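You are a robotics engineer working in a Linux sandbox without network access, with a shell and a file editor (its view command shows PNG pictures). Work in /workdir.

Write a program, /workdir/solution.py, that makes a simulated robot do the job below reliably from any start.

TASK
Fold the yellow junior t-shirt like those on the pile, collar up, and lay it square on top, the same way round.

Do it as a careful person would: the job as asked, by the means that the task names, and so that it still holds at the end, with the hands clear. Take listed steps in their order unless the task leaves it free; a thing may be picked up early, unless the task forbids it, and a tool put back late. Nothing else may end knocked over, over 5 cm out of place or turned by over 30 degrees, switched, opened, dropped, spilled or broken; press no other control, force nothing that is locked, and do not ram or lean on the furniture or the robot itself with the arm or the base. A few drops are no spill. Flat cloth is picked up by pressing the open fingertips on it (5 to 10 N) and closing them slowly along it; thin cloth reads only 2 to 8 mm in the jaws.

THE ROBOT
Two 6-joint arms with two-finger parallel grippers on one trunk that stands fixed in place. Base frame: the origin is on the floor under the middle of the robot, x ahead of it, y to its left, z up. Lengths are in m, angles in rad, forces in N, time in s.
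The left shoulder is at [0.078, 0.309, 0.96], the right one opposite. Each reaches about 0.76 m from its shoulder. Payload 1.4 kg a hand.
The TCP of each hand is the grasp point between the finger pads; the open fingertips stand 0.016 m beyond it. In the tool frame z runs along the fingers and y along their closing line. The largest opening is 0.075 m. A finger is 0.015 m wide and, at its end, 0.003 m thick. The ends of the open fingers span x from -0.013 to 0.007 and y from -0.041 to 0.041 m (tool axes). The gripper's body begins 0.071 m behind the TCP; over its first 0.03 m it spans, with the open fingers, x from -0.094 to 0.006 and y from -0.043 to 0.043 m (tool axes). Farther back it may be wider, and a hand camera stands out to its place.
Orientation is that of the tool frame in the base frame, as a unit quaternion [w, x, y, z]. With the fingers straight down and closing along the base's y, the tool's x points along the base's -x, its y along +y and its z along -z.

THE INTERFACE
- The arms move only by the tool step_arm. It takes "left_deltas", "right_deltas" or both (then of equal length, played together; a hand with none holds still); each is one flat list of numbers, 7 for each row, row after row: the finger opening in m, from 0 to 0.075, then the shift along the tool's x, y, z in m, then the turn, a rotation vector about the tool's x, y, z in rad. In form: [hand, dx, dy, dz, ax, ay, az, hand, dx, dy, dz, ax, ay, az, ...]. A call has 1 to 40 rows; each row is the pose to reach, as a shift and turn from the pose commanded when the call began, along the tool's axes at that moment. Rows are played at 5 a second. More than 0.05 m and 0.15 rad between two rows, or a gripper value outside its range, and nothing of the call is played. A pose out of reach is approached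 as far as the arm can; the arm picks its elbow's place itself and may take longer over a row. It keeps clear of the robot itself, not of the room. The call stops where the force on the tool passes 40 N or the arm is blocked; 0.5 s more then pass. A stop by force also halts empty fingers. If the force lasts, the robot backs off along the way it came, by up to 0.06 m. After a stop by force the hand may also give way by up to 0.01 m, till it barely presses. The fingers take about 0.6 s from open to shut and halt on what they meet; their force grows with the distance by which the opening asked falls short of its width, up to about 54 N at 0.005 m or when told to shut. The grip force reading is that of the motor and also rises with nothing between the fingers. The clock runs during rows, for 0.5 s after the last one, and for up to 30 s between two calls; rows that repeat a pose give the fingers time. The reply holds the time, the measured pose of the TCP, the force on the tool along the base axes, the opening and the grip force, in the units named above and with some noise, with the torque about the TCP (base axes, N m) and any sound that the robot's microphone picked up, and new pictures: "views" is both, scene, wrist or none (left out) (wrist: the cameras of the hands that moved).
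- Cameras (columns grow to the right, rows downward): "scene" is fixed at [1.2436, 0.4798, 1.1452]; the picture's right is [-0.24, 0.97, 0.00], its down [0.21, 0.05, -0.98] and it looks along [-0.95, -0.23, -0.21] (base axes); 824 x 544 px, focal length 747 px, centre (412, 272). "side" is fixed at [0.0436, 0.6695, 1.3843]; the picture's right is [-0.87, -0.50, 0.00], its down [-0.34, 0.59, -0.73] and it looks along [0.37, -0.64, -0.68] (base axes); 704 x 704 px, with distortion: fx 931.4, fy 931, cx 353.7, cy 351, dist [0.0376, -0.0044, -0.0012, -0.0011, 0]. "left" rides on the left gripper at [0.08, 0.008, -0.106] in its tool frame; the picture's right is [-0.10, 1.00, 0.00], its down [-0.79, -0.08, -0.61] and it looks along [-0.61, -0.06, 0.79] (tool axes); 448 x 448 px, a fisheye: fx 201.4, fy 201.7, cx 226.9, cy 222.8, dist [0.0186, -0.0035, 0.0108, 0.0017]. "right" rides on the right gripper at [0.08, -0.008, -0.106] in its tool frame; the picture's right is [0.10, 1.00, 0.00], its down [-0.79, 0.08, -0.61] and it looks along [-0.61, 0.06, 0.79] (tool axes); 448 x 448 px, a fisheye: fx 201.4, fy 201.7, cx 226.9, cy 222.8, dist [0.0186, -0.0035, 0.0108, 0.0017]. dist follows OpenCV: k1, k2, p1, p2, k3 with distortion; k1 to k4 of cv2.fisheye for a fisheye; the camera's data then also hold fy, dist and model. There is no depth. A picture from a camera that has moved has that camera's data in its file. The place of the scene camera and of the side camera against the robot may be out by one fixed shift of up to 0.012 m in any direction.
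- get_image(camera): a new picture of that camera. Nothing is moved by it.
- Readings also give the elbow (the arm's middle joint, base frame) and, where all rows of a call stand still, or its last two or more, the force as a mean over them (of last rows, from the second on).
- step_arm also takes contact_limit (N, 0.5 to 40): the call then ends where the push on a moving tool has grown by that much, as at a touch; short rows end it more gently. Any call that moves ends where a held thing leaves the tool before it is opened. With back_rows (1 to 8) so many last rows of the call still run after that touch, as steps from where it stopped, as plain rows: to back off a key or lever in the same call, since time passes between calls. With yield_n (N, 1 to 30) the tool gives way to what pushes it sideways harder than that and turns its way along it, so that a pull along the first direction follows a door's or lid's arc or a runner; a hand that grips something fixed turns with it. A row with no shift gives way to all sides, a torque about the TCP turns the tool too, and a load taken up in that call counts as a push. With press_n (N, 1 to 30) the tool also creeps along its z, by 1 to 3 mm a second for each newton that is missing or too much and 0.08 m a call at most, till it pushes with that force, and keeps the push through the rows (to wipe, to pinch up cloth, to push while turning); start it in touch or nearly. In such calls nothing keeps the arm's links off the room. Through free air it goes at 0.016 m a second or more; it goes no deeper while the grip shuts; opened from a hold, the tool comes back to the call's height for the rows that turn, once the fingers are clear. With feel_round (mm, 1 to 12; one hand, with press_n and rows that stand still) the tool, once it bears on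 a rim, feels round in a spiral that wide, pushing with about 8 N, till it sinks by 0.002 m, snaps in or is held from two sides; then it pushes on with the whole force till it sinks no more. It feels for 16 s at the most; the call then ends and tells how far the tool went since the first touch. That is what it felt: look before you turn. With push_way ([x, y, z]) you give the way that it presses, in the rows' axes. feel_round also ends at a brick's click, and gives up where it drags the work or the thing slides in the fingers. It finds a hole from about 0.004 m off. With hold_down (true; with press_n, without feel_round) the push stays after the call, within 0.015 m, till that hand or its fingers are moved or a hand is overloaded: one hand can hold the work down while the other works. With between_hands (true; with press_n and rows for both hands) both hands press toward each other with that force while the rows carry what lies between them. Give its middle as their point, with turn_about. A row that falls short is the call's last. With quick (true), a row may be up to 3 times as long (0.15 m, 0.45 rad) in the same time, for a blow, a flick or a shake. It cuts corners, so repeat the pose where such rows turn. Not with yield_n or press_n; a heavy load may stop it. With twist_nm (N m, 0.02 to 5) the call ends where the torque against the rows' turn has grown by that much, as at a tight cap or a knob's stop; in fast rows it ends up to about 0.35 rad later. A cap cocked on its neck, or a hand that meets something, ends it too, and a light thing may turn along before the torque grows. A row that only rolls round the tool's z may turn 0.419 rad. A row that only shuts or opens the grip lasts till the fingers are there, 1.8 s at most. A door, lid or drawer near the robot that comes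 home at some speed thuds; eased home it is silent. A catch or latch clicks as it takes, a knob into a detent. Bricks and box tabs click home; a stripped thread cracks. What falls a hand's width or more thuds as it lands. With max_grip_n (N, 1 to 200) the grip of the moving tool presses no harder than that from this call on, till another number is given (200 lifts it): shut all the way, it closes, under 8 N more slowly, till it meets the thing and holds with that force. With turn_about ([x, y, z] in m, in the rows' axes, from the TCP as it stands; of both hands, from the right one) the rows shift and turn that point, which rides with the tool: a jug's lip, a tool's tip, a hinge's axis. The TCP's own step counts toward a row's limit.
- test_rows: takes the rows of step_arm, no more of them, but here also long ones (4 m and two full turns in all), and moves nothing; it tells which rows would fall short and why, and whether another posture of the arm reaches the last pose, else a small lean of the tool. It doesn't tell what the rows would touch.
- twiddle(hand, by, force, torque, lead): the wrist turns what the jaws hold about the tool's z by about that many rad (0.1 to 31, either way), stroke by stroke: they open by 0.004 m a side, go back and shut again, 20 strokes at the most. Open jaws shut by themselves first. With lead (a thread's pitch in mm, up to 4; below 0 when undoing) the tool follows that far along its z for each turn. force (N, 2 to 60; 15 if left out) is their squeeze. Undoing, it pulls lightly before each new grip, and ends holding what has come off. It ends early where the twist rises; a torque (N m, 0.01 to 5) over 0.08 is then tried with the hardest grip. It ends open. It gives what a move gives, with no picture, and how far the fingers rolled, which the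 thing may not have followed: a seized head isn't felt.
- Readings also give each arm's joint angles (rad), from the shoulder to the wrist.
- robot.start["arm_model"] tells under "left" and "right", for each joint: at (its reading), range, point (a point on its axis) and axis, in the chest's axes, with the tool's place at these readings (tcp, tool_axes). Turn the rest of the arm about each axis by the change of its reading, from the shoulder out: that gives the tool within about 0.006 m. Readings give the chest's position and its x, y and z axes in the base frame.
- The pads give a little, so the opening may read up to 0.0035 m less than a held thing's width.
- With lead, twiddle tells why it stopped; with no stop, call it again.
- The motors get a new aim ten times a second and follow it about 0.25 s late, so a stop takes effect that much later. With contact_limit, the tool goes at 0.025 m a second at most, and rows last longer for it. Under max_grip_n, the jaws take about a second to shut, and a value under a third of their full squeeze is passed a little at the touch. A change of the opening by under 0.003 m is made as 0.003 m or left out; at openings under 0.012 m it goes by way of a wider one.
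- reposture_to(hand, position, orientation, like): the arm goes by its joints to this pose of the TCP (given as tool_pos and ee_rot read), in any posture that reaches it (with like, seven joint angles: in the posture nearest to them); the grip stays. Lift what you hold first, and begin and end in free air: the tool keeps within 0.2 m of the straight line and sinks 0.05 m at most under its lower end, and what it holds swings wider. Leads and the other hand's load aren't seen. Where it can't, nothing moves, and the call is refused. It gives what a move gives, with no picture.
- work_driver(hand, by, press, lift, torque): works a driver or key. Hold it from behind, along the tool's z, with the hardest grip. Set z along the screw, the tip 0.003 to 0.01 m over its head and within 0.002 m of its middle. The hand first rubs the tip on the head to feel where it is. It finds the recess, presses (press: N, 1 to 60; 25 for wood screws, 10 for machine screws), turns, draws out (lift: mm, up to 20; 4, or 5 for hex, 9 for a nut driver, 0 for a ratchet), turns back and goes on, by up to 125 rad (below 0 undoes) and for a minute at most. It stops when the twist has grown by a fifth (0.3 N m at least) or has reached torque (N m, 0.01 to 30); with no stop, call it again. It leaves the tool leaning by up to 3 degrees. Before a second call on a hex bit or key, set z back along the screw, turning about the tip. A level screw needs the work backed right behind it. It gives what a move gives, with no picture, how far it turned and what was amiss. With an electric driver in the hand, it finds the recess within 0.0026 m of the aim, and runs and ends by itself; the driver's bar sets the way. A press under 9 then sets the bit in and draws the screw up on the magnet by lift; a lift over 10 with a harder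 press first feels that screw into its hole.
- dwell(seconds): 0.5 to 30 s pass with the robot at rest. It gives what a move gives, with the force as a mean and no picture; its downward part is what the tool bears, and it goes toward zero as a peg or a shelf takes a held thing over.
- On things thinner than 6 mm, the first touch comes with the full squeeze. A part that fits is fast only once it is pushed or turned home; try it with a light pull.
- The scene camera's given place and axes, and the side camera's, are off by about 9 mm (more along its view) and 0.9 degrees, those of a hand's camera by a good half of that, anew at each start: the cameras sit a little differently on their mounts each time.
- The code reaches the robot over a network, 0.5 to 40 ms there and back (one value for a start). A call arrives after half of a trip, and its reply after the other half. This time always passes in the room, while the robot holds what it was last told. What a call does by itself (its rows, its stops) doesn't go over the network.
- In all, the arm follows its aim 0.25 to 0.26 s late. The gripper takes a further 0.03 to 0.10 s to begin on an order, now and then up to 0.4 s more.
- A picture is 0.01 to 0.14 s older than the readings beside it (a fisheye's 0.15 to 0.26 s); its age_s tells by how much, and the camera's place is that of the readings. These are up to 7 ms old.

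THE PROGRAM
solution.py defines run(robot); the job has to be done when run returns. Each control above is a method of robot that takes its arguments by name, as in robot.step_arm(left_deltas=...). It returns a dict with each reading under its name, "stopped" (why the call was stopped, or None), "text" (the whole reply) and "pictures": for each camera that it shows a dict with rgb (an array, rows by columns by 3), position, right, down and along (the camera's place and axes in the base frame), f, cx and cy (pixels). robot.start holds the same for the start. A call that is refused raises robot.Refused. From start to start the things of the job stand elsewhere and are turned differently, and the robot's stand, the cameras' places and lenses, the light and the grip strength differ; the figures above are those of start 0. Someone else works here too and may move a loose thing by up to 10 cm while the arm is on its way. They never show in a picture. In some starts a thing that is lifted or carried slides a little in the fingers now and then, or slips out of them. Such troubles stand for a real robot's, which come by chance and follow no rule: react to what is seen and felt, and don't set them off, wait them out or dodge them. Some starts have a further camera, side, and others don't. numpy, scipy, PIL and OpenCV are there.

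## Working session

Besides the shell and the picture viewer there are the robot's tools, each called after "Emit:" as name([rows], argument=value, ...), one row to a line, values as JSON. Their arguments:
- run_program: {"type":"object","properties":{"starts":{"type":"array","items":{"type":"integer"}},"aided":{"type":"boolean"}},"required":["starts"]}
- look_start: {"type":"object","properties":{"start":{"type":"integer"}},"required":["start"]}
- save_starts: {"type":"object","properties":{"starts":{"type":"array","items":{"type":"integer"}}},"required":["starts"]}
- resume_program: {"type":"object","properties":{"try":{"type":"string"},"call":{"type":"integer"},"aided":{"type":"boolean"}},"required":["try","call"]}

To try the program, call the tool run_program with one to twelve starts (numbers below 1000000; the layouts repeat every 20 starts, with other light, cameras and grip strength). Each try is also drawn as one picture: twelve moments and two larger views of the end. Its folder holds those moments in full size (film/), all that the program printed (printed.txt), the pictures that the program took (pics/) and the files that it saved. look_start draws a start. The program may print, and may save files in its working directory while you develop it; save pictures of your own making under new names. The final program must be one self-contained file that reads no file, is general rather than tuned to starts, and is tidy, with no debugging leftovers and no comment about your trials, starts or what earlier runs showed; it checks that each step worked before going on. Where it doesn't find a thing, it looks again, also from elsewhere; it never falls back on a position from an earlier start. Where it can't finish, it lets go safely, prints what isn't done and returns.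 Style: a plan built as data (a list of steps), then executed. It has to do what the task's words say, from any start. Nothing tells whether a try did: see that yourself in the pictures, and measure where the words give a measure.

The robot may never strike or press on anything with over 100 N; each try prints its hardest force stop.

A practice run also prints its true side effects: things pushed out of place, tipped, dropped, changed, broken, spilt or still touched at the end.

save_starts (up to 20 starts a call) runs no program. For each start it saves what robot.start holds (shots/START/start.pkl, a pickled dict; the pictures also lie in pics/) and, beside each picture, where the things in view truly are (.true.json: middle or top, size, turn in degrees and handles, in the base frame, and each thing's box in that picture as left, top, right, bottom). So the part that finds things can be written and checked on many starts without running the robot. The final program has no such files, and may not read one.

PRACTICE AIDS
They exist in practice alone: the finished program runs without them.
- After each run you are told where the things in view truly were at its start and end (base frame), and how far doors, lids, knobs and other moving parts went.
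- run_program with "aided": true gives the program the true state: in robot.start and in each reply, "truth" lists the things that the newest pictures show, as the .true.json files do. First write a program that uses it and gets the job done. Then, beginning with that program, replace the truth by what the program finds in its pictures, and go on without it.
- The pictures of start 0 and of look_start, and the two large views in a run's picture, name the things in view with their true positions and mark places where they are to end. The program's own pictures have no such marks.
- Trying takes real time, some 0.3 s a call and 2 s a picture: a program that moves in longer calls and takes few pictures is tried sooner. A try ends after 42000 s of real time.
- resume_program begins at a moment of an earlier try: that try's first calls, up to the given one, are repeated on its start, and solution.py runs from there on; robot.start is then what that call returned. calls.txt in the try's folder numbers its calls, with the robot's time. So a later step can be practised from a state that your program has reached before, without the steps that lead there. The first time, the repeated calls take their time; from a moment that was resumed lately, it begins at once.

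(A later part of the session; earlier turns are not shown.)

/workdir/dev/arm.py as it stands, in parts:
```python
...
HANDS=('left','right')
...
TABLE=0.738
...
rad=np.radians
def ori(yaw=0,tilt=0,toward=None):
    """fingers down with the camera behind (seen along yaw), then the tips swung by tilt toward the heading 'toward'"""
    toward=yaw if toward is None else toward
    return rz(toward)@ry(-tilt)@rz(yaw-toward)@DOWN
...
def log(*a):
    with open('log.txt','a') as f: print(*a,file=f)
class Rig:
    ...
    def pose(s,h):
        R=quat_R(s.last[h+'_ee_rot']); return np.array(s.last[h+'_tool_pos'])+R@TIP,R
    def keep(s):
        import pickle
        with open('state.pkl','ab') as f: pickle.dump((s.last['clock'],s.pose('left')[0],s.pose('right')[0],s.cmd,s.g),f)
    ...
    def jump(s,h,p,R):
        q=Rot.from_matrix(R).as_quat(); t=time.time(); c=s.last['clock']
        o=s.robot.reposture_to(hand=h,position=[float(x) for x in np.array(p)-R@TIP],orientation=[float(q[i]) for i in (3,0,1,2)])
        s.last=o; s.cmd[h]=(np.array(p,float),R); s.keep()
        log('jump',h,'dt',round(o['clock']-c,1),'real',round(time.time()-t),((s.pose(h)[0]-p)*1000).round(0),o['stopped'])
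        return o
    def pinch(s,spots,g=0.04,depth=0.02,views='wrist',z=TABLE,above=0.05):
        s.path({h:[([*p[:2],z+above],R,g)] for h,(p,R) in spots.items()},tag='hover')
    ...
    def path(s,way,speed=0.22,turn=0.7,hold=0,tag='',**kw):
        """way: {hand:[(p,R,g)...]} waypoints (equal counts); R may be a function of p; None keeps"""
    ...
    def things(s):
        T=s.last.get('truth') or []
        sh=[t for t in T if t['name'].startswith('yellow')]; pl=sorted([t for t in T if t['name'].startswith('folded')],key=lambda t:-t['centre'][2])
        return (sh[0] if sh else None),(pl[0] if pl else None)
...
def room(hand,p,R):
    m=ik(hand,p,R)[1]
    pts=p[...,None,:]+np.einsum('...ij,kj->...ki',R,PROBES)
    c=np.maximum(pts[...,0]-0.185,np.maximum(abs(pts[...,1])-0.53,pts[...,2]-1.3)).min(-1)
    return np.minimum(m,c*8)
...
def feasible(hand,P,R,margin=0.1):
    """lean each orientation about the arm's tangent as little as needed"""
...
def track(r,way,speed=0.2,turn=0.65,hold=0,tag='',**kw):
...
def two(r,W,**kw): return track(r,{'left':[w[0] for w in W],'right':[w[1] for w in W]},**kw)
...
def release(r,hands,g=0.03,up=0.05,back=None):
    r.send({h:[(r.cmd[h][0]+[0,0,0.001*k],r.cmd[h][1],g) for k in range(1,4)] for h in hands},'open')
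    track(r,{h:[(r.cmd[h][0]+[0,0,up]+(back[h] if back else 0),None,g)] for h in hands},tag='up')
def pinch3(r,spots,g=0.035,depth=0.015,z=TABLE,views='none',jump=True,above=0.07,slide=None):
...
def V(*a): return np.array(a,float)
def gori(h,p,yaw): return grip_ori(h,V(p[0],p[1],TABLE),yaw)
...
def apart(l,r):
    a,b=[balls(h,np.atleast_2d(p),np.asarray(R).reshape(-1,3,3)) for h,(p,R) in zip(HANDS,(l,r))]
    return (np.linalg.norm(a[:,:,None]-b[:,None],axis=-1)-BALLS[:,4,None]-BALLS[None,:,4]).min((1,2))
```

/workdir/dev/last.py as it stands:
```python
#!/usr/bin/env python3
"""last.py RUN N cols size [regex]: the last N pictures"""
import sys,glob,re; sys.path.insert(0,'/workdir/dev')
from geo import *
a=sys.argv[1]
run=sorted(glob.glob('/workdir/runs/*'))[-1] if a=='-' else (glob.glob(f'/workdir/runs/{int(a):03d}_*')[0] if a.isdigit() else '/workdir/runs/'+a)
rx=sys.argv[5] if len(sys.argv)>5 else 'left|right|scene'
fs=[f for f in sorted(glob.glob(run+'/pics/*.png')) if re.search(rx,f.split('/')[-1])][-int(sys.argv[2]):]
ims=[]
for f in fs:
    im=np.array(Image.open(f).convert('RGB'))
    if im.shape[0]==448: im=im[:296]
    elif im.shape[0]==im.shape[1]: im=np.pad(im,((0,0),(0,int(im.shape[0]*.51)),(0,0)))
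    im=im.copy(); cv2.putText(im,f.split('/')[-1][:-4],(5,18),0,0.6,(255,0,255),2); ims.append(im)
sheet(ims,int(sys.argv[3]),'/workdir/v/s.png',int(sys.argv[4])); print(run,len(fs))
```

View /workdir/v/s.png

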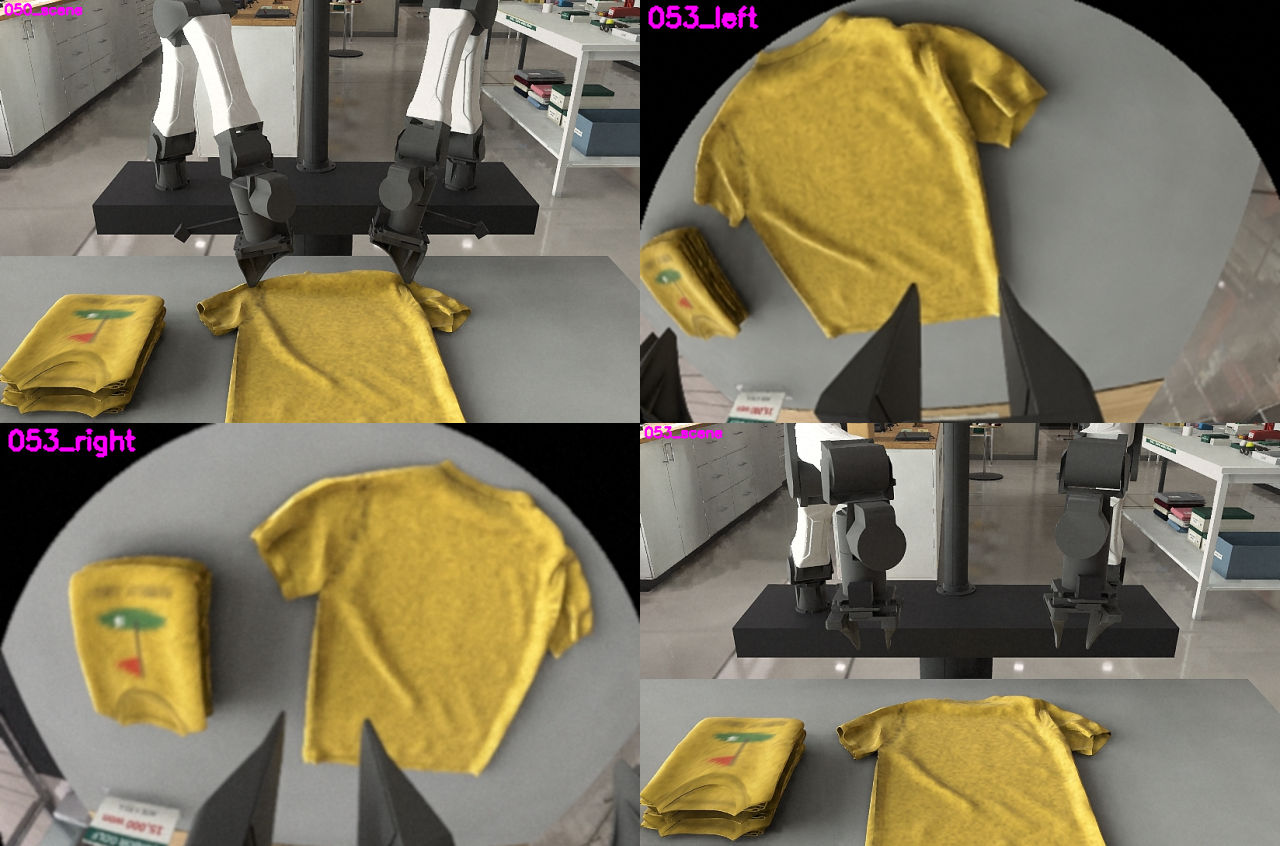

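```bash
cd /workdir
python - <<'E'
import re
s=open('dev/arm.py').read()
s=s.replace("""        s.last=o; s.cmd[h]=(np.array(p,float),R); s.keep()
        log('jump'""","""        s.last=o; s.cmd[h]=(np.array(p,float),R)
        if o['stopped']: s.cmd={k:s.pose(k) for k in HANDS}
        s.keep()
        log('jump'""")
open('dev/arm.py','w').write(s)
E
cat > /tmp/t.py <<'E'
import sys; sys.path.insert(0,'/workdir/dev')
from arm import *
import arm; arm.log=print
yf=-0.053
A=V(.635,-.097,0); B=V(.345,-.185,0)
def arc(P,a,end=0.016):
    d=P[1]-yf
    return V(P[0],yf+d*np.cos(a),TABLE+0.01+(end-.01)*a/np.pi+0.9*abs(d)*np.sin(a))
RA=gori('right',A,rad(15))
res=[]
for yaw in range(-120,61,15):
  for tilt in (0,15,25,35):
    for tw in range(-150,31,30):
        R=ori(rad(yaw),rad(tilt),rad(tw))
        aa=rad(np.array([0,20,50,70,90,130,160,180]))
        P=np.array([arc(B,a) for a in aa]); Rs=np.tile(R,(len(P),1,1))
        m=room('left',P,Rs).min()
        PA=np.array([arc(A,max(0,(a-rad(50))*180/130)) for a in aa]); RR,_=feasible('right',PA,np.tile(RA,(len(P),1,1)))
        ap=apart((P,Rs),(PA,RR))
        res.append((min(m/4,ap[2:].min()),yaw,tilt,tw,round(m,2),ap.round(3)))
res.sort(key=lambda x:-x[0])
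for x in res[:15]: print(x)
print()
for x in [x for x in res if x[2]<=15][:8]: print(x)
E
python /tmp/t.py
```

```text
   grip_ori right [ 0.635 -0.097  0.738] cost 0.56 margin 0.18
(np.float64(0.04181273949580542), 45, 35, -90, np.float64(0.33), array([0.052, 0.028, 0.042, 0.069, 0.1  , 0.147, 0.169, 0.169]))
(np.float64(0.036588818071366824), 45, 35, -60, np.float64(0.31), array([0.066, 0.035, 0.037, 0.071, 0.102, 0.162, 0.172, 0.177]))
(np.float64(0.032513452614858114), 30, 35, -90, np.float64(0.59), array([0.042, 0.017, 0.033, 0.065, 0.096, 0.137, 0.16 , 0.158]))
(np.float64(0.0275660613237374), 30, 35, -60, np.float64(0.43), array([0.057, 0.026, 0.028, 0.062, 0.102, 0.16 , 0.172, 0.173]))
(np.float64(0.023818717533773452), 15, 35, -90, np.float64(0.62), array([0.033, 0.007, 0.024, 0.057, 0.088, 0.128, 0.152, 0.15 ]))
(np.float64(0.018798783135786486), 45, 25, -90, np.float64(0.34), array([0.035, 0.009, 0.019, 0.046, 0.076, 0.121, 0.143, 0.151]))
(np.float64(0.01740907422904342), 15, 35, -60, np.float64(0.37), array([0.048, 0.016, 0.017, 0.053, 0.093, 0.152, 0.165, 0.166]))
(np.float64(0.016919735467173874), 60, 35, -120, np.float64(0.15), array([0.031, 0.016, 0.017, 0.034, 0.062, 0.128, 0.149, 0.15 ]))
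(np.float64(0.016672458033989597), 0, 35, -90, np.float64(0.56), array([ 0.025, -0.001,  0.017,  0.049,  0.082,  0.118,  0.141,  0.145]))
(np.float64(0.014886045277713145), 60, 35, -90, np.float64(0.06), array([0.06 , 0.038, 0.029, 0.053, 0.085, 0.147, 0.17 , 0.176]))
(np.float64(0.010922926307514902), 60, 25, -90, np.float64(0.08), array([0.043, 0.019, 0.011, 0.029, 0.06 , 0.124, 0.152, 0.161]))
(np.float64(0.010311343720280197), 60, 25, -60, np.float64(0.04), array([0.054, 0.02 , 0.014, 0.035, 0.06 , 0.126, 0.161, 0.167]))
(np.float64(0.010195881231713284), -15, 35, -90, np.float64(0.52), array([ 0.02 , -0.005,  0.01 ,  0.043,  0.074,  0.111,  0.132,  0.139]))
(np.float64(0.009483641834528211), 60, 35, -60, np.float64(0.04), array([0.073, 0.044, 0.043, 0.057, 0.083, 0.148, 0.172, 0.177]))
(np.float64(0.009351775007597964), 30, 25, -90, np.float64(0.45), array([ 0.027, -0.001,  0.009,  0.039,  0.072,  0.111,  0.132,  0.141]))

(np.float64(-0.004120316354824231), 60, 15, -90, np.float64(0.07), array([ 0.026,  0.007, -0.004,  0.011,  0.037,  0.104,  0.122,  0.13 ]))
(np.float64(-0.011028848650437156), 60, 15, -60, np.float64(0.04), array([ 0.027,  0.006, -0.011,  0.016,  0.039,  0.105,  0.129,  0.134]))
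(np.float64(-0.011799528092229263), 45, 15, -90, np.float64(0.28), array([ 0.02 , -0.001, -0.012,  0.021,  0.053,  0.095,  0.113,  0.12 ]))
(np.float64(-0.014245438670538305), 60, 15, -120, np.float64(0.1), array([ 0.018, -0.004, -0.014,  0.005,  0.032,  0.087,  0.109,  0.118]))
(np.float64(-0.015785909495927924), 45, 15, -60, np.float64(0.31), array([ 0.019, -0.   , -0.016,  0.017,  0.053,  0.106,  0.119,  0.124]))
(np.float64(-0.020484624722171933), 30, 15, -90, np.float64(0.19), array([ 0.013, -0.009, -0.02 ,  0.013,  0.043,  0.084,  0.102,  0.109]))
(np.float64(-0.02217162244766524), 30, 15, -60, np.float64(0.29), array([ 0.01 , -0.01 , -0.022,  0.007,  0.044,  0.096,  0.108,  0.113]))
(np.float64(-0.024827857661106553), 45, 15, -120, np.float64(0.06), array([ 0.013, -0.009, -0.025,  0.004,  0.038,  0.077,  0.099,  0.109]))
```

```bash
cd /workdir; cat > solution.py <<'E'
import sys; sys.path.insert(0,'/workdir/dev')
from arm import *
def arc(P,yf,a,end=0.016,k=0.9):
    d=P[1]-yf; a=rad(a)
    return V(P[0],yf+d*np.cos(a),TABLE+0.01+(end-.01)*a/np.pi+k*abs(d)*np.sin(a))
def run(robot):
    r=Rig(robot)
    def look(): two(r,[((V(.44,.17,.95),ori(0),0.04),(V(.44,-.12,.95),ori(0),0.04))],views='both')
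    yf=-0.053
    A=V(.632,-.095,0); B=V(.343,-.178,0)
    RB=ori(rad(60),rad(28),rad(-120)); RA=gori('right',A,rad(15))
    track(r,{'right':[(V(.36,-.42,.93),ori(0),0.035)]})
    track(r,{'left':[(V(.345,.05,.86),RB,.035),(V(B[0],B[1],.80),RB,.035)]})
    if pinch3(r,{'left':(B,RB)},depth=0.01,views='wrist',jump=False)<0.001: raise RuntimeError('miss')
    track(r,{'left':[(V(.343,-.165,.775),RB,0),(V(.343,-.13,.795),RB,0),(V(.343,-.08,.79),RB,0)]},speed=.1,views='both')
    track(r,{'right':[(V(.58,-.3,.88),RA,.035),(V(A[0],A[1],.80),RA,.035)]})
    if pinch3(r,{'right':(A,RA)},depth=0.01,views='wrist',jump=False)<0.001: raise RuntimeError('miss')
    A=A+V(.008,0,0)
    W={'right':[(arc(A,yf,a),RA,0) for a in (20,50,90,130,160,180)],
       'left':[(p,RB,0) for p in (V(.343,-.08,.81),V(.343,-.075,.835),arc(B,yf,90),arc(B,yf,130),arc(B,yf,160),arc(B,yf,180))]}
    track(r,W,speed=0.1,views='both')
    release(r,HANDS)
    track(r,{'left':[(V(.35,.15,.88),RB,0.04)]})
    look()
    log(r.things()[0])
E
```

```text
(no output)
```

Emit:
resume_program(try="032_start16", call=41, aided=true)

```text
start 16: the program ran to its end; ended at 136 s after 15 calls; force stops 0; side effects: none; picture: runs/038_start16/film.png
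truly, at the start (base frame, m): yellow junior t-shirt middle [0.409, -0.032, 0.77], its own corners (two of the hem, then the upper outer ends) [[0.375, -0.045, 0.742], [0.421, -0.053, 0.742], [0.47, -0.1, 0.741], [0.378, 0.058, 0.741]], the middle of its top edge [0.466, 0.0, 0.741], 21% lying open; folded yellow t-shirt middle [0.485, -0.338, 0.792], turned -94.0 degrees; folded yellow t-shirt middle [0.484, -0.34, 0.771], turned -92.0 degrees; folded yellow t-shirt middle [0.49, -0.347, 0.75], turned -95.0 degrees
truly, at the end (base frame, m): yellow junior t-shirt middle [0.447, 0.061, 0.746], its own corners (two of the hem, then the upper outer ends) [[0.67, 0.19, 0.744], [0.663, -0.028, 0.759], [0.343, 0.058, 0.768], [0.354, 0.24, 0.759]], the middle of its top edge [0.245, 0.025, 0.742], 71% lying open; folded yellow t-shirt middle [0.485, -0.338, 0.792], turned -94.0 degrees; folded yellow t-shirt middle [0.484, -0.34, 0.771], turned -92.0 degrees; folded yellow t-shirt middle [0.49, -0.347, 0.75], turned -95.0 degrees
```

```bash
cd /workdir; cut -c1-190 runs/038*/log.txt; rm -f v/s.png; python dev/last.py - 12 3 530
```

```text
restored 0.00046855577202826787 /workdir/runs/032_start16/state.pkl
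   grip_ori right [ 0.632 -0.095  0.738] cost 0.52 margin 0.13
[1]  t=109.9 real=1 rows=8 stop=None
     right [ 0.361 -0.418  0.927] err [ 1.  2. -3.] rot 0.5 F [4.2, 0.0, 1.7] open 0.035 0.1
      T own [[0.659, 0.195, 0.744], [0.659, -0.11, 0.747], [0.345, -0.195, 0.754], [0.351, 0.242, 0.759]] neck [0.241, 0.031, 0.742] open 0.96 top 0.768
[2]  t=113.5 real=2 rows=15 stop=None
     left [ 0.343 -0.179  0.807] err [ 0. -1.  7.] rot 0.8 F [-6.1, 6.5, 0.5] open 0.0352 0.1
[3] hover t=114.4 real=1 rows=2 stop=None
     left [ 0.345 -0.181  0.771] err [ 2. -3.  8.] rot 0.8 F [3.0, -3.2, -0.4] open 0.0352 0.0
[4] press t=115.7 real=6 rows=4 stop=None
     left [ 0.347 -0.187  0.748] err [  6. -13.  28.] rot 3.3 F [-0.8, 1.0, 5.4] open 0.0352 1.1
      T own [[0.659, 0.195, 0.744], [0.659, -0.11, 0.747], [0.344, -0.204, 0.745], [0.351, 0.242, 0.759]] neck [0.243, 0.031, 0.742] open 0.96 top 0.769
[5] close t=117.5 real=13 rows=6 stop=None
     left [ 0.346 -0.186  0.746] err [  5. -12.  21.] rot 3.4 F [-3.2, 2.6, 5.2] open 0.0022 48.5
      T own [[0.659, 0.195, 0.744], [0.659, -0.11, 0.747], [0.337, -0.201, 0.743], [0.351, 0.242, 0.76]] neck [0.245, 0.025, 0.742] open 0.96 top 0.764
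[6]  t=119.6 real=17 rows=8 stop=None
     left [ 0.339 -0.082  0.783] err [-4. -2. -7.] rot 1.0 F [4.8, -3.0, -2.0] open 0.0022 48.6
      T own [[0.659, 0.195, 0.744], [0.659, -0.11, 0.747], [0.33, -0.096, 0.777], [0.351, 0.243, 0.76]] neck [0.24, 0.028, 0.742] open 0.91 top 0.786
[7]  t=122.6 real=16 rows=12 stop=None
     right [ 0.636 -0.097  0.799] err [ 4. -2. -1.] rot 0.6 F [-11.3, -4.3, -0.9] open 0.035 0.0
      T own [[0.659, 0.195, 0.744], [0.659, -0.11, 0.747], [0.33, -0.096, 0.777], [0.351, 0.243, 0.76]] neck [0.24, 0.028, 0.742] open 0.91 top 0.787
[8] hover t=123.5 real=5 rows=2 stop=None
     right [ 0.638 -0.094  0.77 ] err [6. 1. 7.] rot 0.7 F [0.7, 0.0, 0.4] open 0.035 0.0
[9] press t=124.8 real=8 rows=4 stop=None
     right [ 0.646 -0.089  0.753] err [20.  6. 31.] rot 4.2 F [0.4, -0.9, 8.2] open 0.035 0.1
      T own [[0.659, 0.2, 0.743], [0.671, -0.104, 0.747], [0.33, -0.095, 0.777], [0.35, 0.242, 0.759]] neck [0.24, 0.027, 0.742] open 0.9 top 0.795
[10] close t=126.6 real=13 rows=6 stop=None
     right [ 0.646 -0.088  0.754] err [20.  8. 27.] rot 4.8 F [5.4, 2.2, 4.2] open 0.0032 49.7
      T own [[0.669, 0.193, 0.744], [0.667, -0.092, 0.752], [0.33, -0.095, 0.777], [0.353, 0.24, 0.759]] neck [0.245, 0.025, 0.742] open 0.88 top 0.794
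[11]  t=130.1 real=23 rows=15 stop=None
     right [ 0.641 -0.013  0.764] err [ 1. -2. 10.] rot 0.4 F [-7.3, -4.1, 2.0] open 0.003 50.1
     left [0.345 0.069 0.759] err [ 2. -3.  5.] rot 0.5 F [-0.5, 0.3, 2.1] open 0.0022 48.7
      T own [[0.67, 0.19, 0.744], [0.662, -0.02, 0.762], [0.338, 0.059, 0.754], [0.354, 0.24, 0.759]] neck [0.245, 0.025, 0.742] open 0.71 top 0.776
[12] open t=131.3 real=7 rows=3 stop=None
     left [0.345 0.07  0.759] err [ 2. -2.  2.] rot 0.6 F [0.9, 0.1, 1.0] open 0.0304 0.1
     right [ 0.643 -0.011  0.765] err [ 3. -0.  8.] rot 0.6 F [1.4, -0.2, 0.7] open 0.03 0.0
      T own [[0.67, 0.19, 0.744], [0.665, -0.025, 0.758], [0.345, 0.055, 0.766], [0.354, 0.24, 0.759]] neck [0.245, 0.025, 0.742] open 0.71 top 0.776
[13] up t=132.3 real=5 rows=2 stop=None
     left [0.337 0.074 0.799] err [-6.  2. -8.] rot 1.1 F [-0.9, -0.5, -1.8] open 0.0304 0.1
     right [ 0.639 -0.013  0.798] err [-1. -2. -9.] rot 0.7 F [11.6, 5.1, -0.5] open 0.03 0.0
      T own [[0.67, 0.19, 0.744], [0.663, -0.028, 0.759], [0.343, 0.058, 0.768], [0.354, 0.24, 0.759]] neck [0.245, 0.025, 0.742] open 0.71 top 0.776
[14]  t=133.4 real=3 rows=3 stop=None
     left [0.344 0.149 0.875] err [-6. -1. -5.] rot 1.3 F [-2.9, 0.6, -1.5] open 0.0402 0.0
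      T own [[0.67, 0.19, 0.744], [0.663, -0.028, 0.759], [0.343, 0.058, 0.768], [0.354, 0.24, 0.759]] neck [0.245, 0.025, 0.742] open 0.71 top 0.775
[15]  t=135.8 real=3 rows=9 stop=None
     left [0.439 0.17  0.951] err [-1. -0.  1.] rot 0.9 F [1.5, 1.1, 0.3] open 0.0402 0.1
     right [ 0.444 -0.118  0.947] err [ 4.  2. -3.] rot 0.9 F [4.5, 2.6, 1.4] open 0.04 0.1
{'name': 'yellow junior t-shirt', 'centre': [0.447, 0.061, 0.746], 'corners': [[0.67, 0.19, 0.744], [0.321, 0.229, 0.747], [0.25, -0.043, 0.749], [0.679, -0.043, 0.742]], 'top_z': 0.775, 'ow
/workdir/runs/038_start16 12
```

View /workdir/v/s.png

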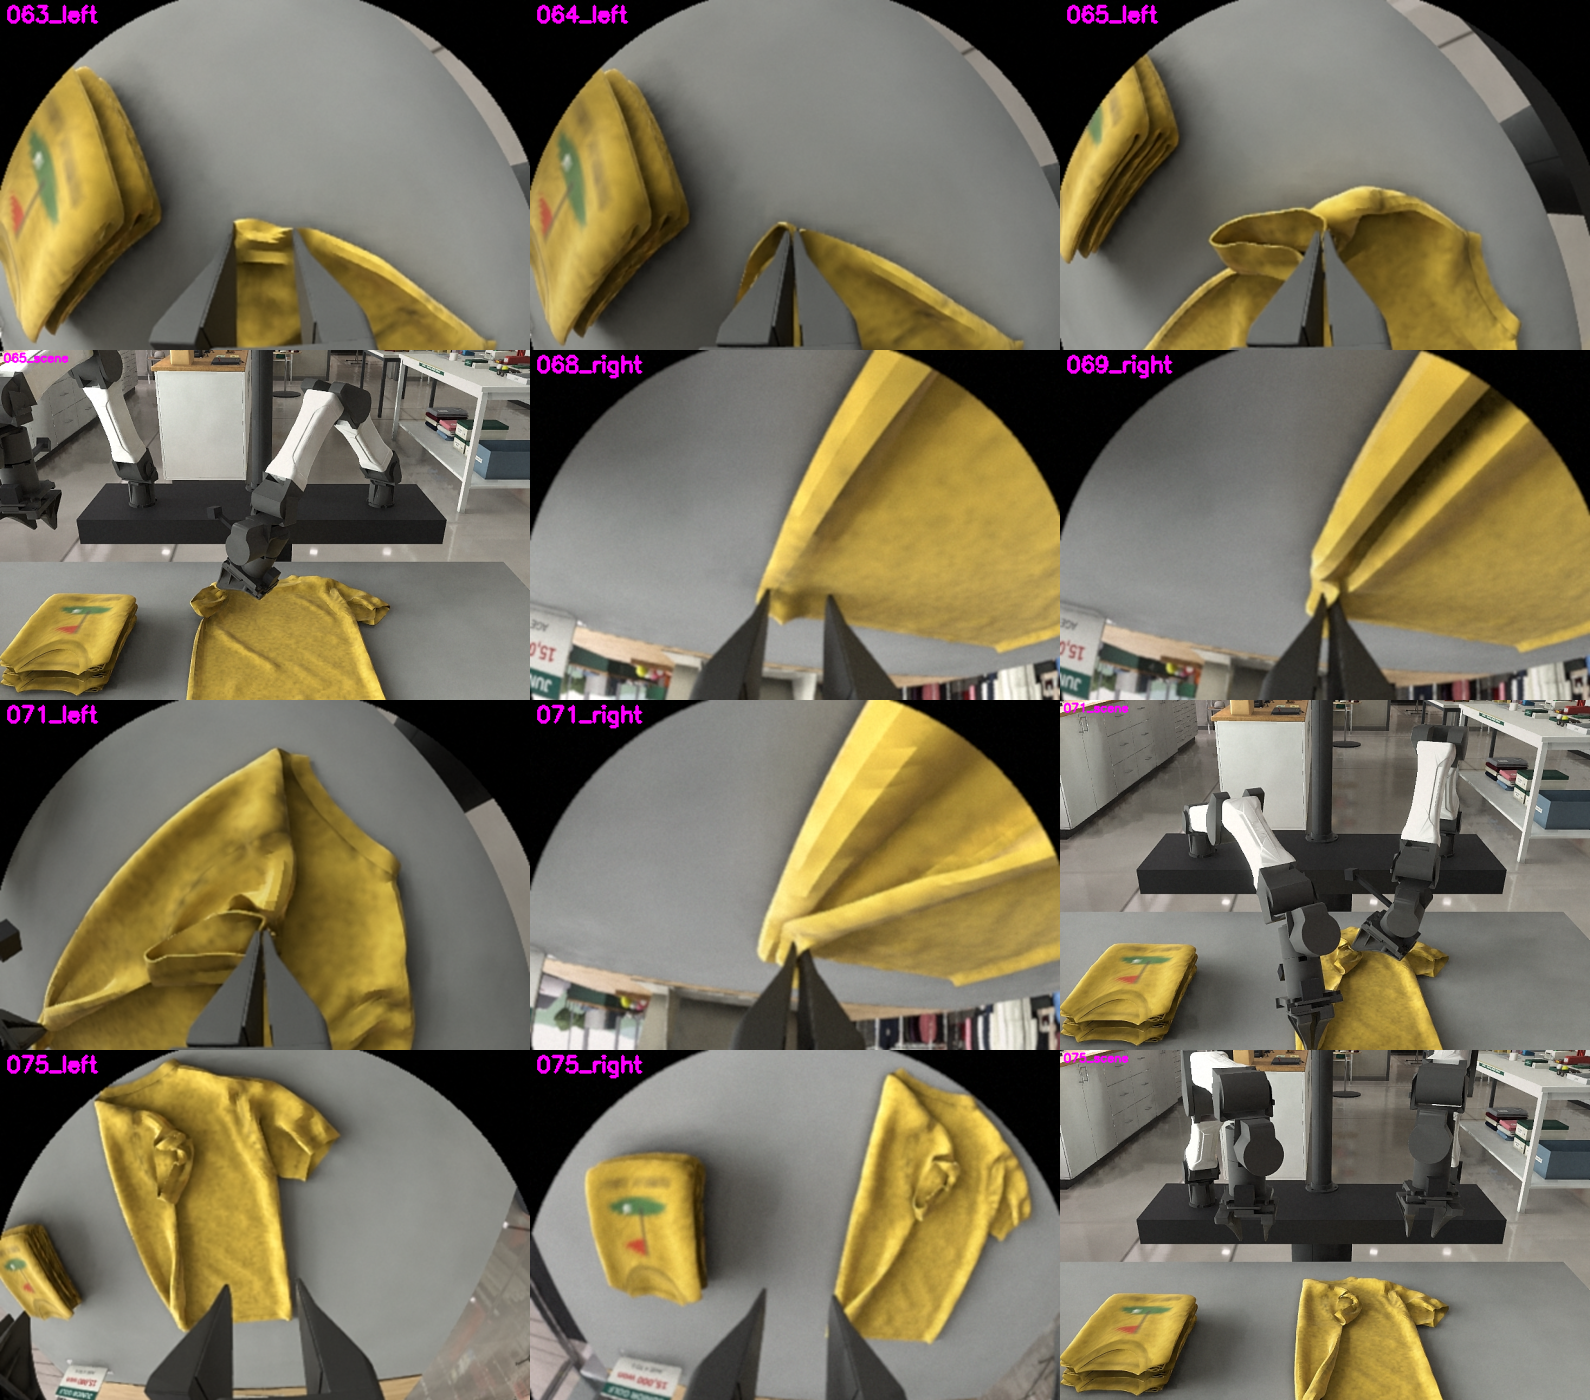

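```bash
cd /workdir
tail -3 runs/038*/calls.txt
cat > /tmp/t.py <<'E'
import sys; sys.path.insert(0,'/workdir/dev')
from arm import *
import arm; arm.log=lambda *a:0
for y0 in (0,0.037):
  A=V(.635,y0+.137,.745)
  RA=gori('left',A,rad(-12))
  for lat in (0.11,0.08,0.05):
    for yaw,t in ((-60,28),(-60,35),(-45,28),(-45,35),(-45,42)):
        R=ori(rad(yaw),rad(t),rad(yaw+180))
        P=np.array([V(.345,y0+lat,.785),V(.345,y0+.09,.855),V(.345,y0+.04,.84)]); PA=np.array([A,A+V(0,-.047,.05),A+V(0,-.07,.045)])
        print(y0,lat,yaw,t,apart((PA,np.tile(RA,(3,1,1))),(P,np.tile(R,(3,1,1)))).round(3),room('right',np.array([V(.345,y0+.21,.74),V(.345,y0-.03,.75)]),np.tile(R,(2,1,1))).round(2))
E
python /tmp/t.py
```

```text
54 132.3 s step_arm
55 133.4 s step_arm
56 135.8 s step_arm
0 0.11 -60 28 [0.071 0.018 0.05 ] [0.11 0.58]
0 0.11 -60 35 [0.082 0.03  0.063] [0.11 0.64]
0 0.11 -45 28 [0.046 0.02  0.047] [-0.2   0.71]
0 0.11 -45 35 [0.058 0.029 0.061] [-0.2   0.64]
0 0.11 -45 42 [0.066 0.04  0.067] [-0.21  0.55]
0 0.08 -60 28 [0.093 0.018 0.05 ] [0.11 0.58]
0 0.08 -60 35 [0.107 0.03  0.063] [0.11 0.64]
0 0.08 -45 28 [0.069 0.02  0.047] [-0.2   0.71]
0 0.08 -45 35 [0.083 0.029 0.061] [-0.2   0.64]
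0 0.08 -45 42 [0.092 0.04  0.067] [-0.21  0.55]
0 0.05 -60 28 [0.117 0.018 0.05 ] [0.11 0.58]
0 0.05 -60 35 [0.129 0.03  0.063] [0.11 0.64]
0 0.05 -45 28 [0.096 0.02  0.047] [-0.2   0.71]
0 0.05 -45 35 [0.111 0.029 0.061] [-0.2   0.64]
0 0.05 -45 42 [0.116 0.04  0.067] [-0.21  0.55]
0.037 0.11 -60 28 [0.062 0.004 0.035] [-0.08  0.48]
0.037 0.11 -60 35 [0.072 0.02  0.049] [-0.01  0.53]
0.037 0.11 -45 28 [0.048 0.006 0.037] [-0.41  0.69]
0.037 0.11 -45 35 [0.058 0.02  0.048] [-0.4   0.64]
0.037 0.11 -45 42 [0.068 0.033 0.059] [-0.4   0.56]
0.037 0.08 -60 28 [0.081 0.004 0.035] [-0.08  0.48]
0.037 0.08 -60 35 [0.093 0.02  0.049] [-0.01  0.53]
0.037 0.08 -45 28 [0.07  0.006 0.037] [-0.41  0.69]
0.037 0.08 -45 35 [0.081 0.02  0.048] [-0.4   0.64]
0.037 0.08 -45 42 [0.092 0.033 0.059] [-0.4   0.56]
0.037 0.05 -60 28 [0.103 0.004 0.035] [-0.08  0.48]
0.037 0.05 -60 35 [0.116 0.02  0.049] [-0.01  0.53]
0.037 0.05 -45 28 [0.095 0.006 0.037] [-0.41  0.69]
0.037 0.05 -45 35 [0.108 0.02  0.048] [-0.4   0.64]
0.037 0.05 -45 42 [0.117 0.033 0.059] [-0.4   0.56]
```

```bash
cd /workdir; cat > /tmp/t.py <<'E'
import sys; sys.path.insert(0,'/workdir/dev')
from arm import *
import arm; arm.log=lambda *a:0
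y0=0.037
A=V(.635,y0+.137,.745)
RA=gori('left',A,rad(-12))
for yaw in range(-105,106,15):
  for t in (28,35,45):
    tw=yaw if yaw>0 else yaw+180
    R=ori(rad(yaw),rad(t),rad(tw))
    P=np.array([V(.345,y0+.1,.785),V(.345,y0+.09,.855),V(.345,y0+.04,.84)]); PA=np.array([A,A+V(0,-.047,.05),A+V(0,-.07,.045)])
    print(yaw,t,apart((PA,np.tile(RA,(3,1,1))),(P,np.tile(R,(3,1,1)))).round(3),room('right',np.array([V(.35,y0+.195,.73),P[1],V(.345,y0-.03,.75)]),np.tile(R,(3,1,1))).round(2))
E
python /tmp/t.py
```

```text
-105 28 [0.068 0.004 0.033] [-0.82 -0.7  -0.48]
-105 35 [0.079 0.02  0.05 ] [-0.83 -0.71 -0.48]
-105 45 [0.099 0.045 0.077] [-0.85 -0.74 -0.51]
-90 28 [0.067 0.003 0.034] [-0.52 -0.39 -0.15]
-90 35 [0.079 0.021 0.05 ] [-0.54 -0.4  -0.14]
-90 45 [0.1   0.047 0.076] [-0.58 -0.44 -0.15]
-75 28 [0.067 0.003 0.034] [-0.22 -0.08  0.18]
-75 35 [0.079 0.021 0.05 ] [-0.23 -0.08  0.2 ]
-75 45 [0.1   0.047 0.074] [-0.27 -0.1   0.23]
-60 28 [0.068 0.004 0.035] [-0.02  0.23  0.48]
-60 35 [0.079 0.02  0.049] [0.04 0.26 0.53]
-60 45 [0.099 0.043 0.07 ] [0.08 0.28 0.61]
-45 28 [0.055 0.006 0.037] [-0.35  0.15  0.69]
-45 35 [0.065 0.02  0.048] [-0.35  0.15  0.64]
-45 45 [0.079 0.038 0.064] [-0.37  0.13  0.52]
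-30 28 [0.049 0.008 0.026] [-0.69 -0.17  0.44]
-30 35 [0.061 0.019 0.032] [-0.74 -0.22  0.32]
-30 45 [0.06  0.032 0.046] [-0.84 -0.31  0.1 ]
-15 28 [0.045 0.011 0.028] [-1.   -0.46  0.18]
-15 35 [0.039 0.018 0.034] [-1.11 -0.55 -0.04]
-15 45 [0.036 0.014 0.028] [-1.27 -0.69 -0.31]
0 28 [0.036 0.015 0.02 ] [-1.28 -0.71 -0.2 ]
0 35 [0.028 0.008 0.023] [-1.42 -0.83 -0.27]
0 45 [0.021 0.006 0.016] [-1.62 -1.   -0.42]
15 28 [-0.006 -0.046 -0.013] [-0.1   0.27  0.27]
15 35 [ 0.003 -0.036  0.006] [0.05 0.21 0.21]
15 45 [ 0.025 -0.012  0.026] [0.2  0.16 0.16]
30 28 [ 0.001 -0.033 -0.003] [0.01 0.38 0.38]
30 35 [ 0.013 -0.017  0.019] [0.21 0.32 0.32]
30 45 [0.039 0.009 0.044] [0.32 0.28 0.28]
45 28 [ 0.01  -0.028  0.006] [0.09 0.54 0.54]
45 35 [ 0.025 -0.003  0.029] [0.31 0.5  0.5 ]
45 45 [0.053 0.027 0.054] [0.5  0.46 0.46]
60 28 [ 0.019 -0.025  0.012] [0.12 0.67 0.76]
60 35 [0.036 0.    0.036] [0.35 0.73 0.73]
60 45 [0.066 0.03  0.056] [0.66 0.66 0.66]
75 28 [ 0.023 -0.023  0.016] [0.1  0.63 0.75]
75 35 [0.043 0.003 0.037] [0.33 0.73 0.73]
75 45 [0.077 0.031 0.056] [0.62 0.69 0.69]
90 28 [ 0.025 -0.021  0.017] [0.03 0.55 0.76]
90 35 [0.045 0.004 0.036] [0.24 0.76 0.76]
90 45 [0.077 0.032 0.057] [0.5  0.76 0.76]
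105 28 [ 0.028 -0.019  0.018] [-0.08  0.43  0.8 ]
105 35 [0.048 0.005 0.036] [0.09 0.58 0.83]
105 45 [0.079 0.032 0.057] [0.3 0.8 0.8]
```

```bash
cd /workdir; cat > solution.py <<'E'
import sys; sys.path.insert(0,'/workdir/dev')
from arm import *
def arc(P,yf,a,end=0.016,k=0.9):
    d=P[1]-yf; a=rad(a)
    return V(P[0],yf+d*np.cos(a),TABLE+0.01+(end-.01)*a/np.pi+k*abs(d)*np.sin(a))
def run(robot):
    r=Rig(robot)
    def look(): two(r,[((V(.44,.17,.95),ori(0),0.04),(V(.44,-.12,.95),ori(0),0.04))],views='both')
    yf=0.125
    A=V(.64,.18,0); B=V(.35,.225,0)
    RB=ori(rad(80),rad(30)); RC=ori(rad(80),rad(45)); RA=gori('left',A,rad(-12))
    track(r,{'left':[(V(.36,.46,.93),ori(0),0.035)]})
    track(r,{'right':[(V(.36,.05,.88),RB,.035),(V(B[0],B[1],.80),RB,.035)]})
    if pinch3(r,{'right':(B,RB)},depth=0.01,views='wrist',jump=False)<0.001: raise RuntimeError('miss')
    track(r,{'right':[(V(.35,.215,.775),RB,0),(V(.35,.18,.795),RB,0),(V(.35,.13,.795),RC,0)]},speed=.1,views='both')
    track(r,{'left':[(V(.58,.35,.88),RA,.03),(V(A[0],A[1],.80),RA,.03)]})
    if pinch3(r,{'left':(A,RA)},g=0.03,depth=0.008,views='wrist',jump=False)<0.001: raise RuntimeError('miss')
    A=A+V(.008,0,0); A2=A+V(0,.012,0)
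    W={'left':[(arc(A if a<100 else A2,yf,a),RA,0) for a in (20,50,90,130,160,180)],
       'right':[(p,RC,0) for p in (V(.35,.13,.80),V(.35,.12,.81),V(.35,.10,.82),arc(B,yf,130,k=.8),arc(B,yf,160,.025),arc(B+V(0,.01,0),yf,180,.025))]}
    track(r,W,speed=0.1,views='both')
    release(r,HANDS)
    track(r,{'right':[(V(.38,-.1,.88),RB,0.04)]})
    look()
    log(r.things()[0])
E
```

```text
(no output)
```

Emit:
resume_program(try="038_start16", call=56, aided=true)

```text
start 16: the program ran to its end; ended at 164 s after 15 calls; force stops 0; side effects: none; picture: runs/039_start16/film.png
truly, at the start (base frame, m): yellow junior t-shirt middle [0.409, -0.032, 0.77], its own corners (two of the hem, then the upper outer ends) [[0.375, -0.045, 0.742], [0.421, -0.053, 0.742], [0.47, -0.1, 0.741], [0.378, 0.058, 0.741]], the middle of its top edge [0.466, 0.0, 0.741], 21% lying open; folded yellow t-shirt middle [0.485, -0.338, 0.792], turned -94.0 degrees; folded yellow t-shirt middle [0.484, -0.34, 0.771], turned -92.0 degrees; folded yellow t-shirt middle [0.49, -0.347, 0.75], turned -95.0 degrees
truly, at the end (base frame, m): yellow junior t-shirt middle [0.442, 0.03, 0.751], its own corners (two of the hem, then the upper outer ends) [[0.655, 0.044, 0.759], [0.66, -0.008, 0.759], [0.329, 0.024, 0.753], [0.35, 0.031, 0.78]], the middle of its top edge [0.241, 0.034, 0.742], 40% lying open; folded yellow t-shirt middle [0.485, -0.338, 0.792], turned -94.0 degrees; folded yellow t-shirt middle [0.484, -0.34, 0.771], turned -92.0 degrees; folded yellow t-shirt middle [0.49, -0.347, 0.75], turned -95.0 degrees
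```

```bash
cd /workdir; cut -c1-190 runs/039*/log.txt | grep -v "T own" ; tail -1 runs/039*/log.txt;  tail -1 runs/039*/calls.txt; rm -f v/s.png; python dev/last.py - 12 3 530
```

```text
restored 0.00042426406871197994 /workdir/runs/038_start16/state.pkl
   grip_ori left [0.64  0.18  0.738] cost 0.49 margin 0.18
[1]  t=138.1 real=1 rows=8 stop=None
     left [0.358 0.459 0.931] err [-2. -1.  1.] rot 0.3 F [-2.7, -1.3, -1.6] open 0.0352 0.0
[2]  t=141.9 real=2 rows=16 stop=None
     right [0.352 0.226 0.804] err [2. 1. 4.] rot 1.1 F [-6.2, -9.2, -0.2] open 0.035 0.0
[3] hover t=142.8 real=1 rows=2 stop=None
     right [0.353 0.229 0.775] err [ 3.  4. 12.] rot 1.2 F [-0.7, -0.3, 1.5] open 0.035 0.0
[4] press t=144.1 real=6 rows=4 stop=None
     right [0.359 0.243 0.756] err [12. 22. 40.] rot 5.3 F [2.2, 3.2, 8.0] open 0.0352 0.6
[5] close t=145.8 real=10 rows=6 stop=None
     right [0.358 0.244 0.757] err [11. 23. 34.] rot 5.7 F [0.5, 1.3, 6.5] open 0.0028 38.6
[6]  t=148.0 real=14 rows=8 stop=None
     right [0.351 0.13  0.788] err [ 1. -0. -7.] rot 1.2 F [4.1, 4.8, -1.9] open 0.0028 38.1
[7]  t=151.0 real=19 rows=12 stop=None
     left [0.642 0.18  0.807] err [ 2. -0.  7.] rot 0.8 F [-11.5, 3.1, 1.0] open 0.0304 0.1
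[8] hover t=151.9 real=6 rows=2 stop=None
     left [0.644 0.179 0.772] err [ 4. -1.  9.] rot 1.0 F [-1.1, 0.6, 1.8] open 0.0304 0.1
[9] press t=153.2 real=10 rows=4 stop=None
     left [0.648 0.179 0.74 ] err [12. -2. 20.] rot 2.6 F [5.3, -1.1, 3.5] open 0.0304 0.1
[10] close t=154.9 real=13 rows=6 stop=None
     left [0.647 0.178 0.74 ] err [12. -3. 13.] rot 2.5 F [2.0, -0.8, 1.6] open 0.0018 50.0
[11]  t=157.7 real=18 rows=11 stop=None
     left [0.647 0.061 0.761] err [-1.  3.  7.] rot 0.2 F [-1.4, 1.4, 1.2] open 0.0018 49.6
     right [0.354 0.02  0.772] err [4. 5. 9.] rot 1.0 F [2.0, 1.9, 0.5] open 0.0028 38.4
[12] open t=158.8 real=8 rows=3 stop=None
     left [0.649 0.06  0.762] err [1. 2. 5.] rot 0.3 F [-5.8, 3.6, 1.0] open 0.0298 0.1
     right [0.353 0.019 0.771] err [3. 4. 5.] rot 0.8 F [-0.1, 0.4, 0.9] open 0.0298 0.0
[13] up t=160.1 real=6 rows=2 stop=None
     left [0.645 0.062 0.794] err [ -3.   4. -13.] rot 1.2 F [0.5, 0.2, -1.1] open 0.0298 0.0
     right [0.349 0.015 0.809] err [-1. -0. -7.] rot 1.3 F [0.7, -0.1, -2.4] open 0.0298 0.2
[14]  t=161.4 real=3 rows=4 stop=None
     right [ 0.375 -0.097  0.873] err [-5.  3. -7.] rot 1.2 F [-1.9, -0.6, -2.2] open 0.0398 0.1
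[15]  t=164.4 real=3 rows=12 stop=None
     left [0.445 0.169 0.946] err [ 5. -1. -4.] rot 0.8 F [-1.9, 0.4, -0.5] open 0.0398 0.0
     right [ 0.438 -0.117  0.951] err [-2.  3.  1.] rot 0.9 F [2.6, 0.2, 2.0] open 0.0398 0.1
{'name': 'yellow junior t-shirt', 'centre': [0.442, 0.03, 0.751], 'corners': [[0.665, 0.106, 0.742], [0.234, 0.088, 0.744], [0.246, -0.033, 0.749], [0.677, -0.023, 0.742]], 'top_z': 0.794, '
{'name': 'yellow junior t-shirt', 'centre': [0.442, 0.03, 0.751], 'corners': [[0.665, 0.106, 0.742], [0.234, 0.088, 0.744], [0.246, -0.033, 0.749], [0.677, -0.023, 0.742]], 'top_z': 0.794, 'own_corners': [[0.655, 0.044, 0.759], [0.66, -0.008, 0.759], [0.329, 0.024, 0.753], [0.35, 0.031, 0.78]], 'lies_open': 0.4, 'neck': [0.241, 0.034, 0.742]}
71 164.4 s step_arm
/workdir/runs/039_start16 12
```

View /workdir/v/s.png

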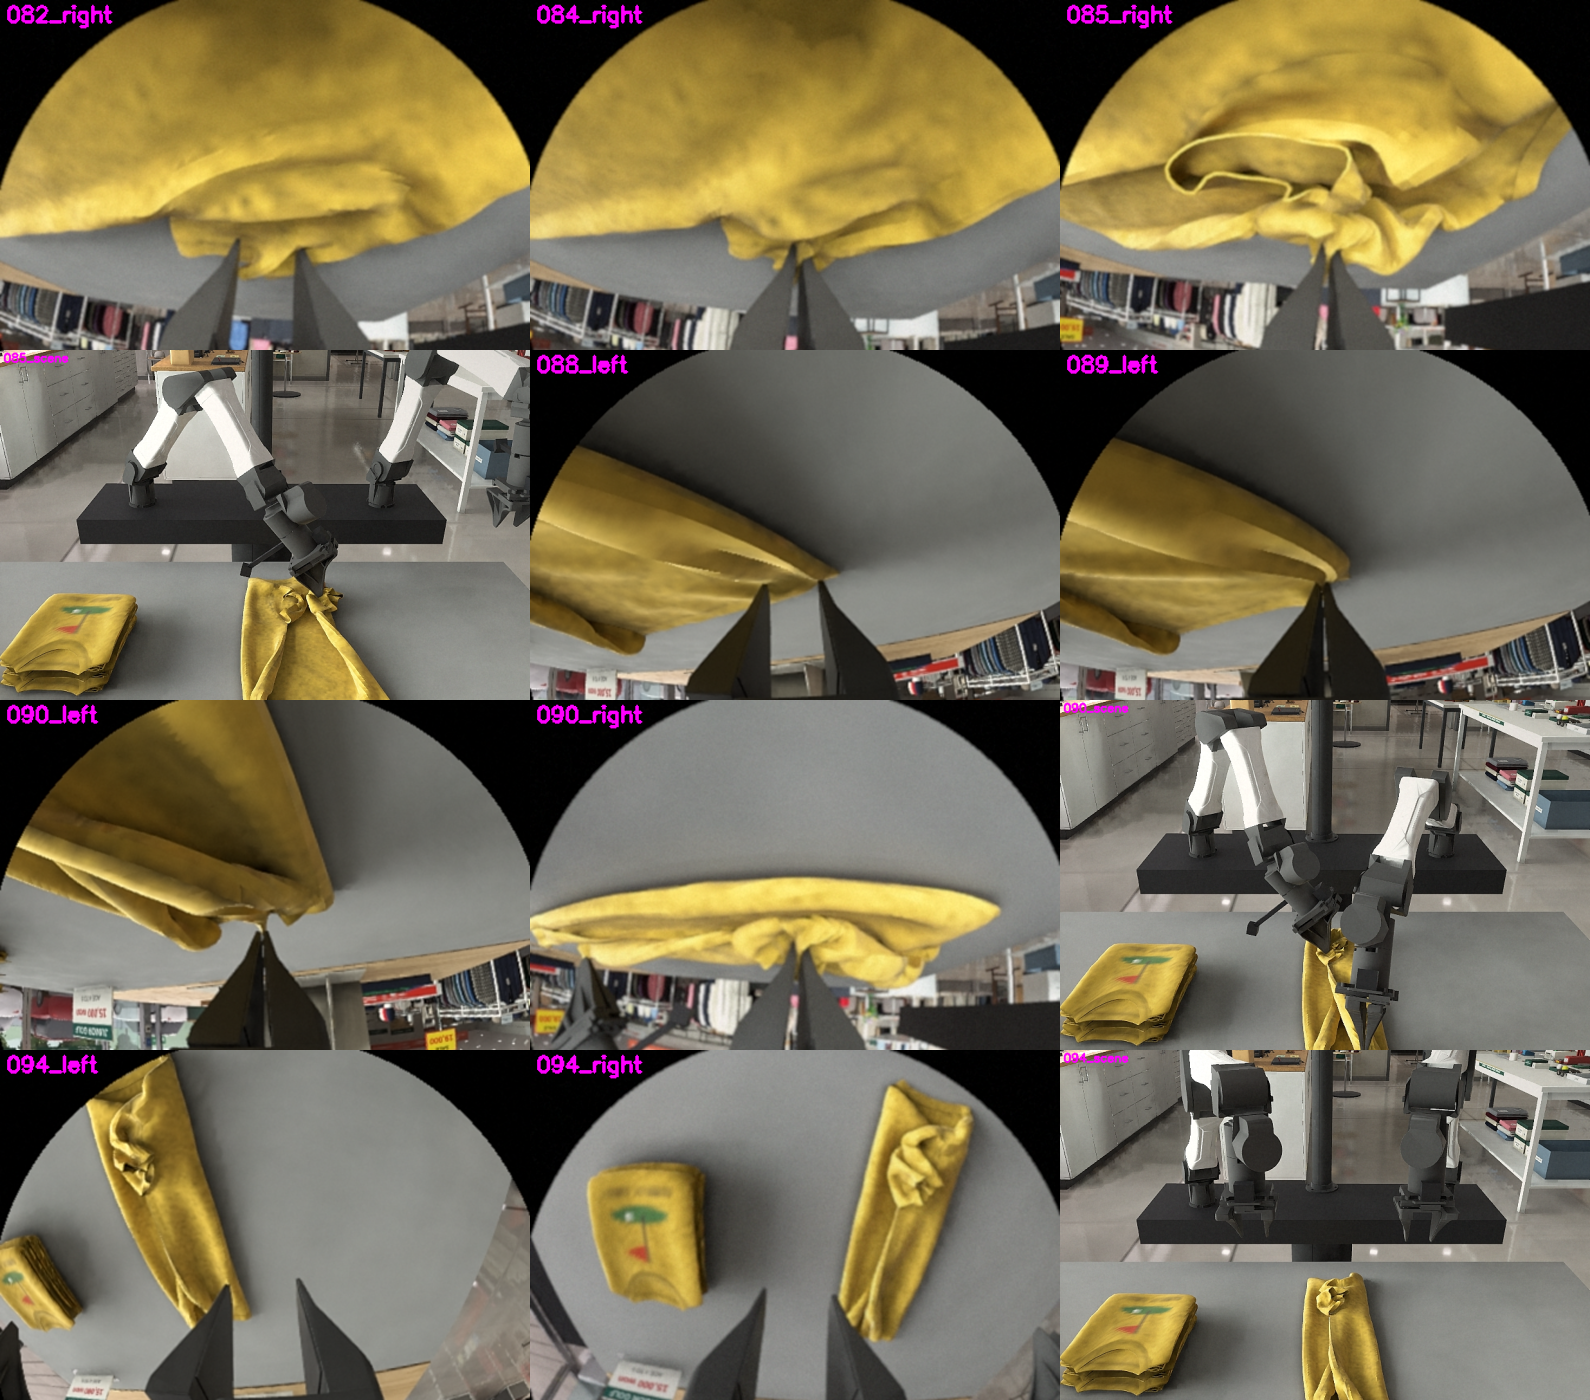

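```bash
cd /workdir
cat > solution.py <<'E'
import sys,pickle; sys.path.insert(0,'/workdir/dev')
from arm import *
def run(robot):
    r=Rig(robot,verbose=False); D=[]
    def rec(h,tag): D.append((h,tag,r.cmd[h],r.pose(h),{k[len(h)+1:]:v for k,v in r.last.items() if k.startswith(h)}))
    for h,P in (('left',[(.3,.25,-90,0),(.3,.25,0,0),(.45,.25,0,0),(.63,.25,0,30),(.5,.4,10,25),(.42,.3,-90,20)]),('right',[(.28,-.17,90,0),(.64,-.17,12,32),(.3,-.52,-40,0)])):
        for x,y,yaw,t in P:
            R=ori(rad(yaw),rad(t)); c=V(x,y,TABLE)
            track(r,{h:[(r.cmd[h][0]*[1,1,0]+[0,0,.88],None,.03),(V(x,y,.88),R,.03)]},hold=2); rec(h,'air')
            for z in (.06,.025,.01,0,-.01,-.02,-.03,-.01,0.01):
                r.path({h:[(c+[0,0,z],R,.03)]},speed=.1 if z>.02 else .05,hold=2); rec(h,z)
        track(r,{h:[(r.cmd[h][0]*[1,1,0]+[0,0,.9],None,.03)]})
    pickle.dump(D,open('stiff.pkl','wb'))
E
```

```text
(no output)
```

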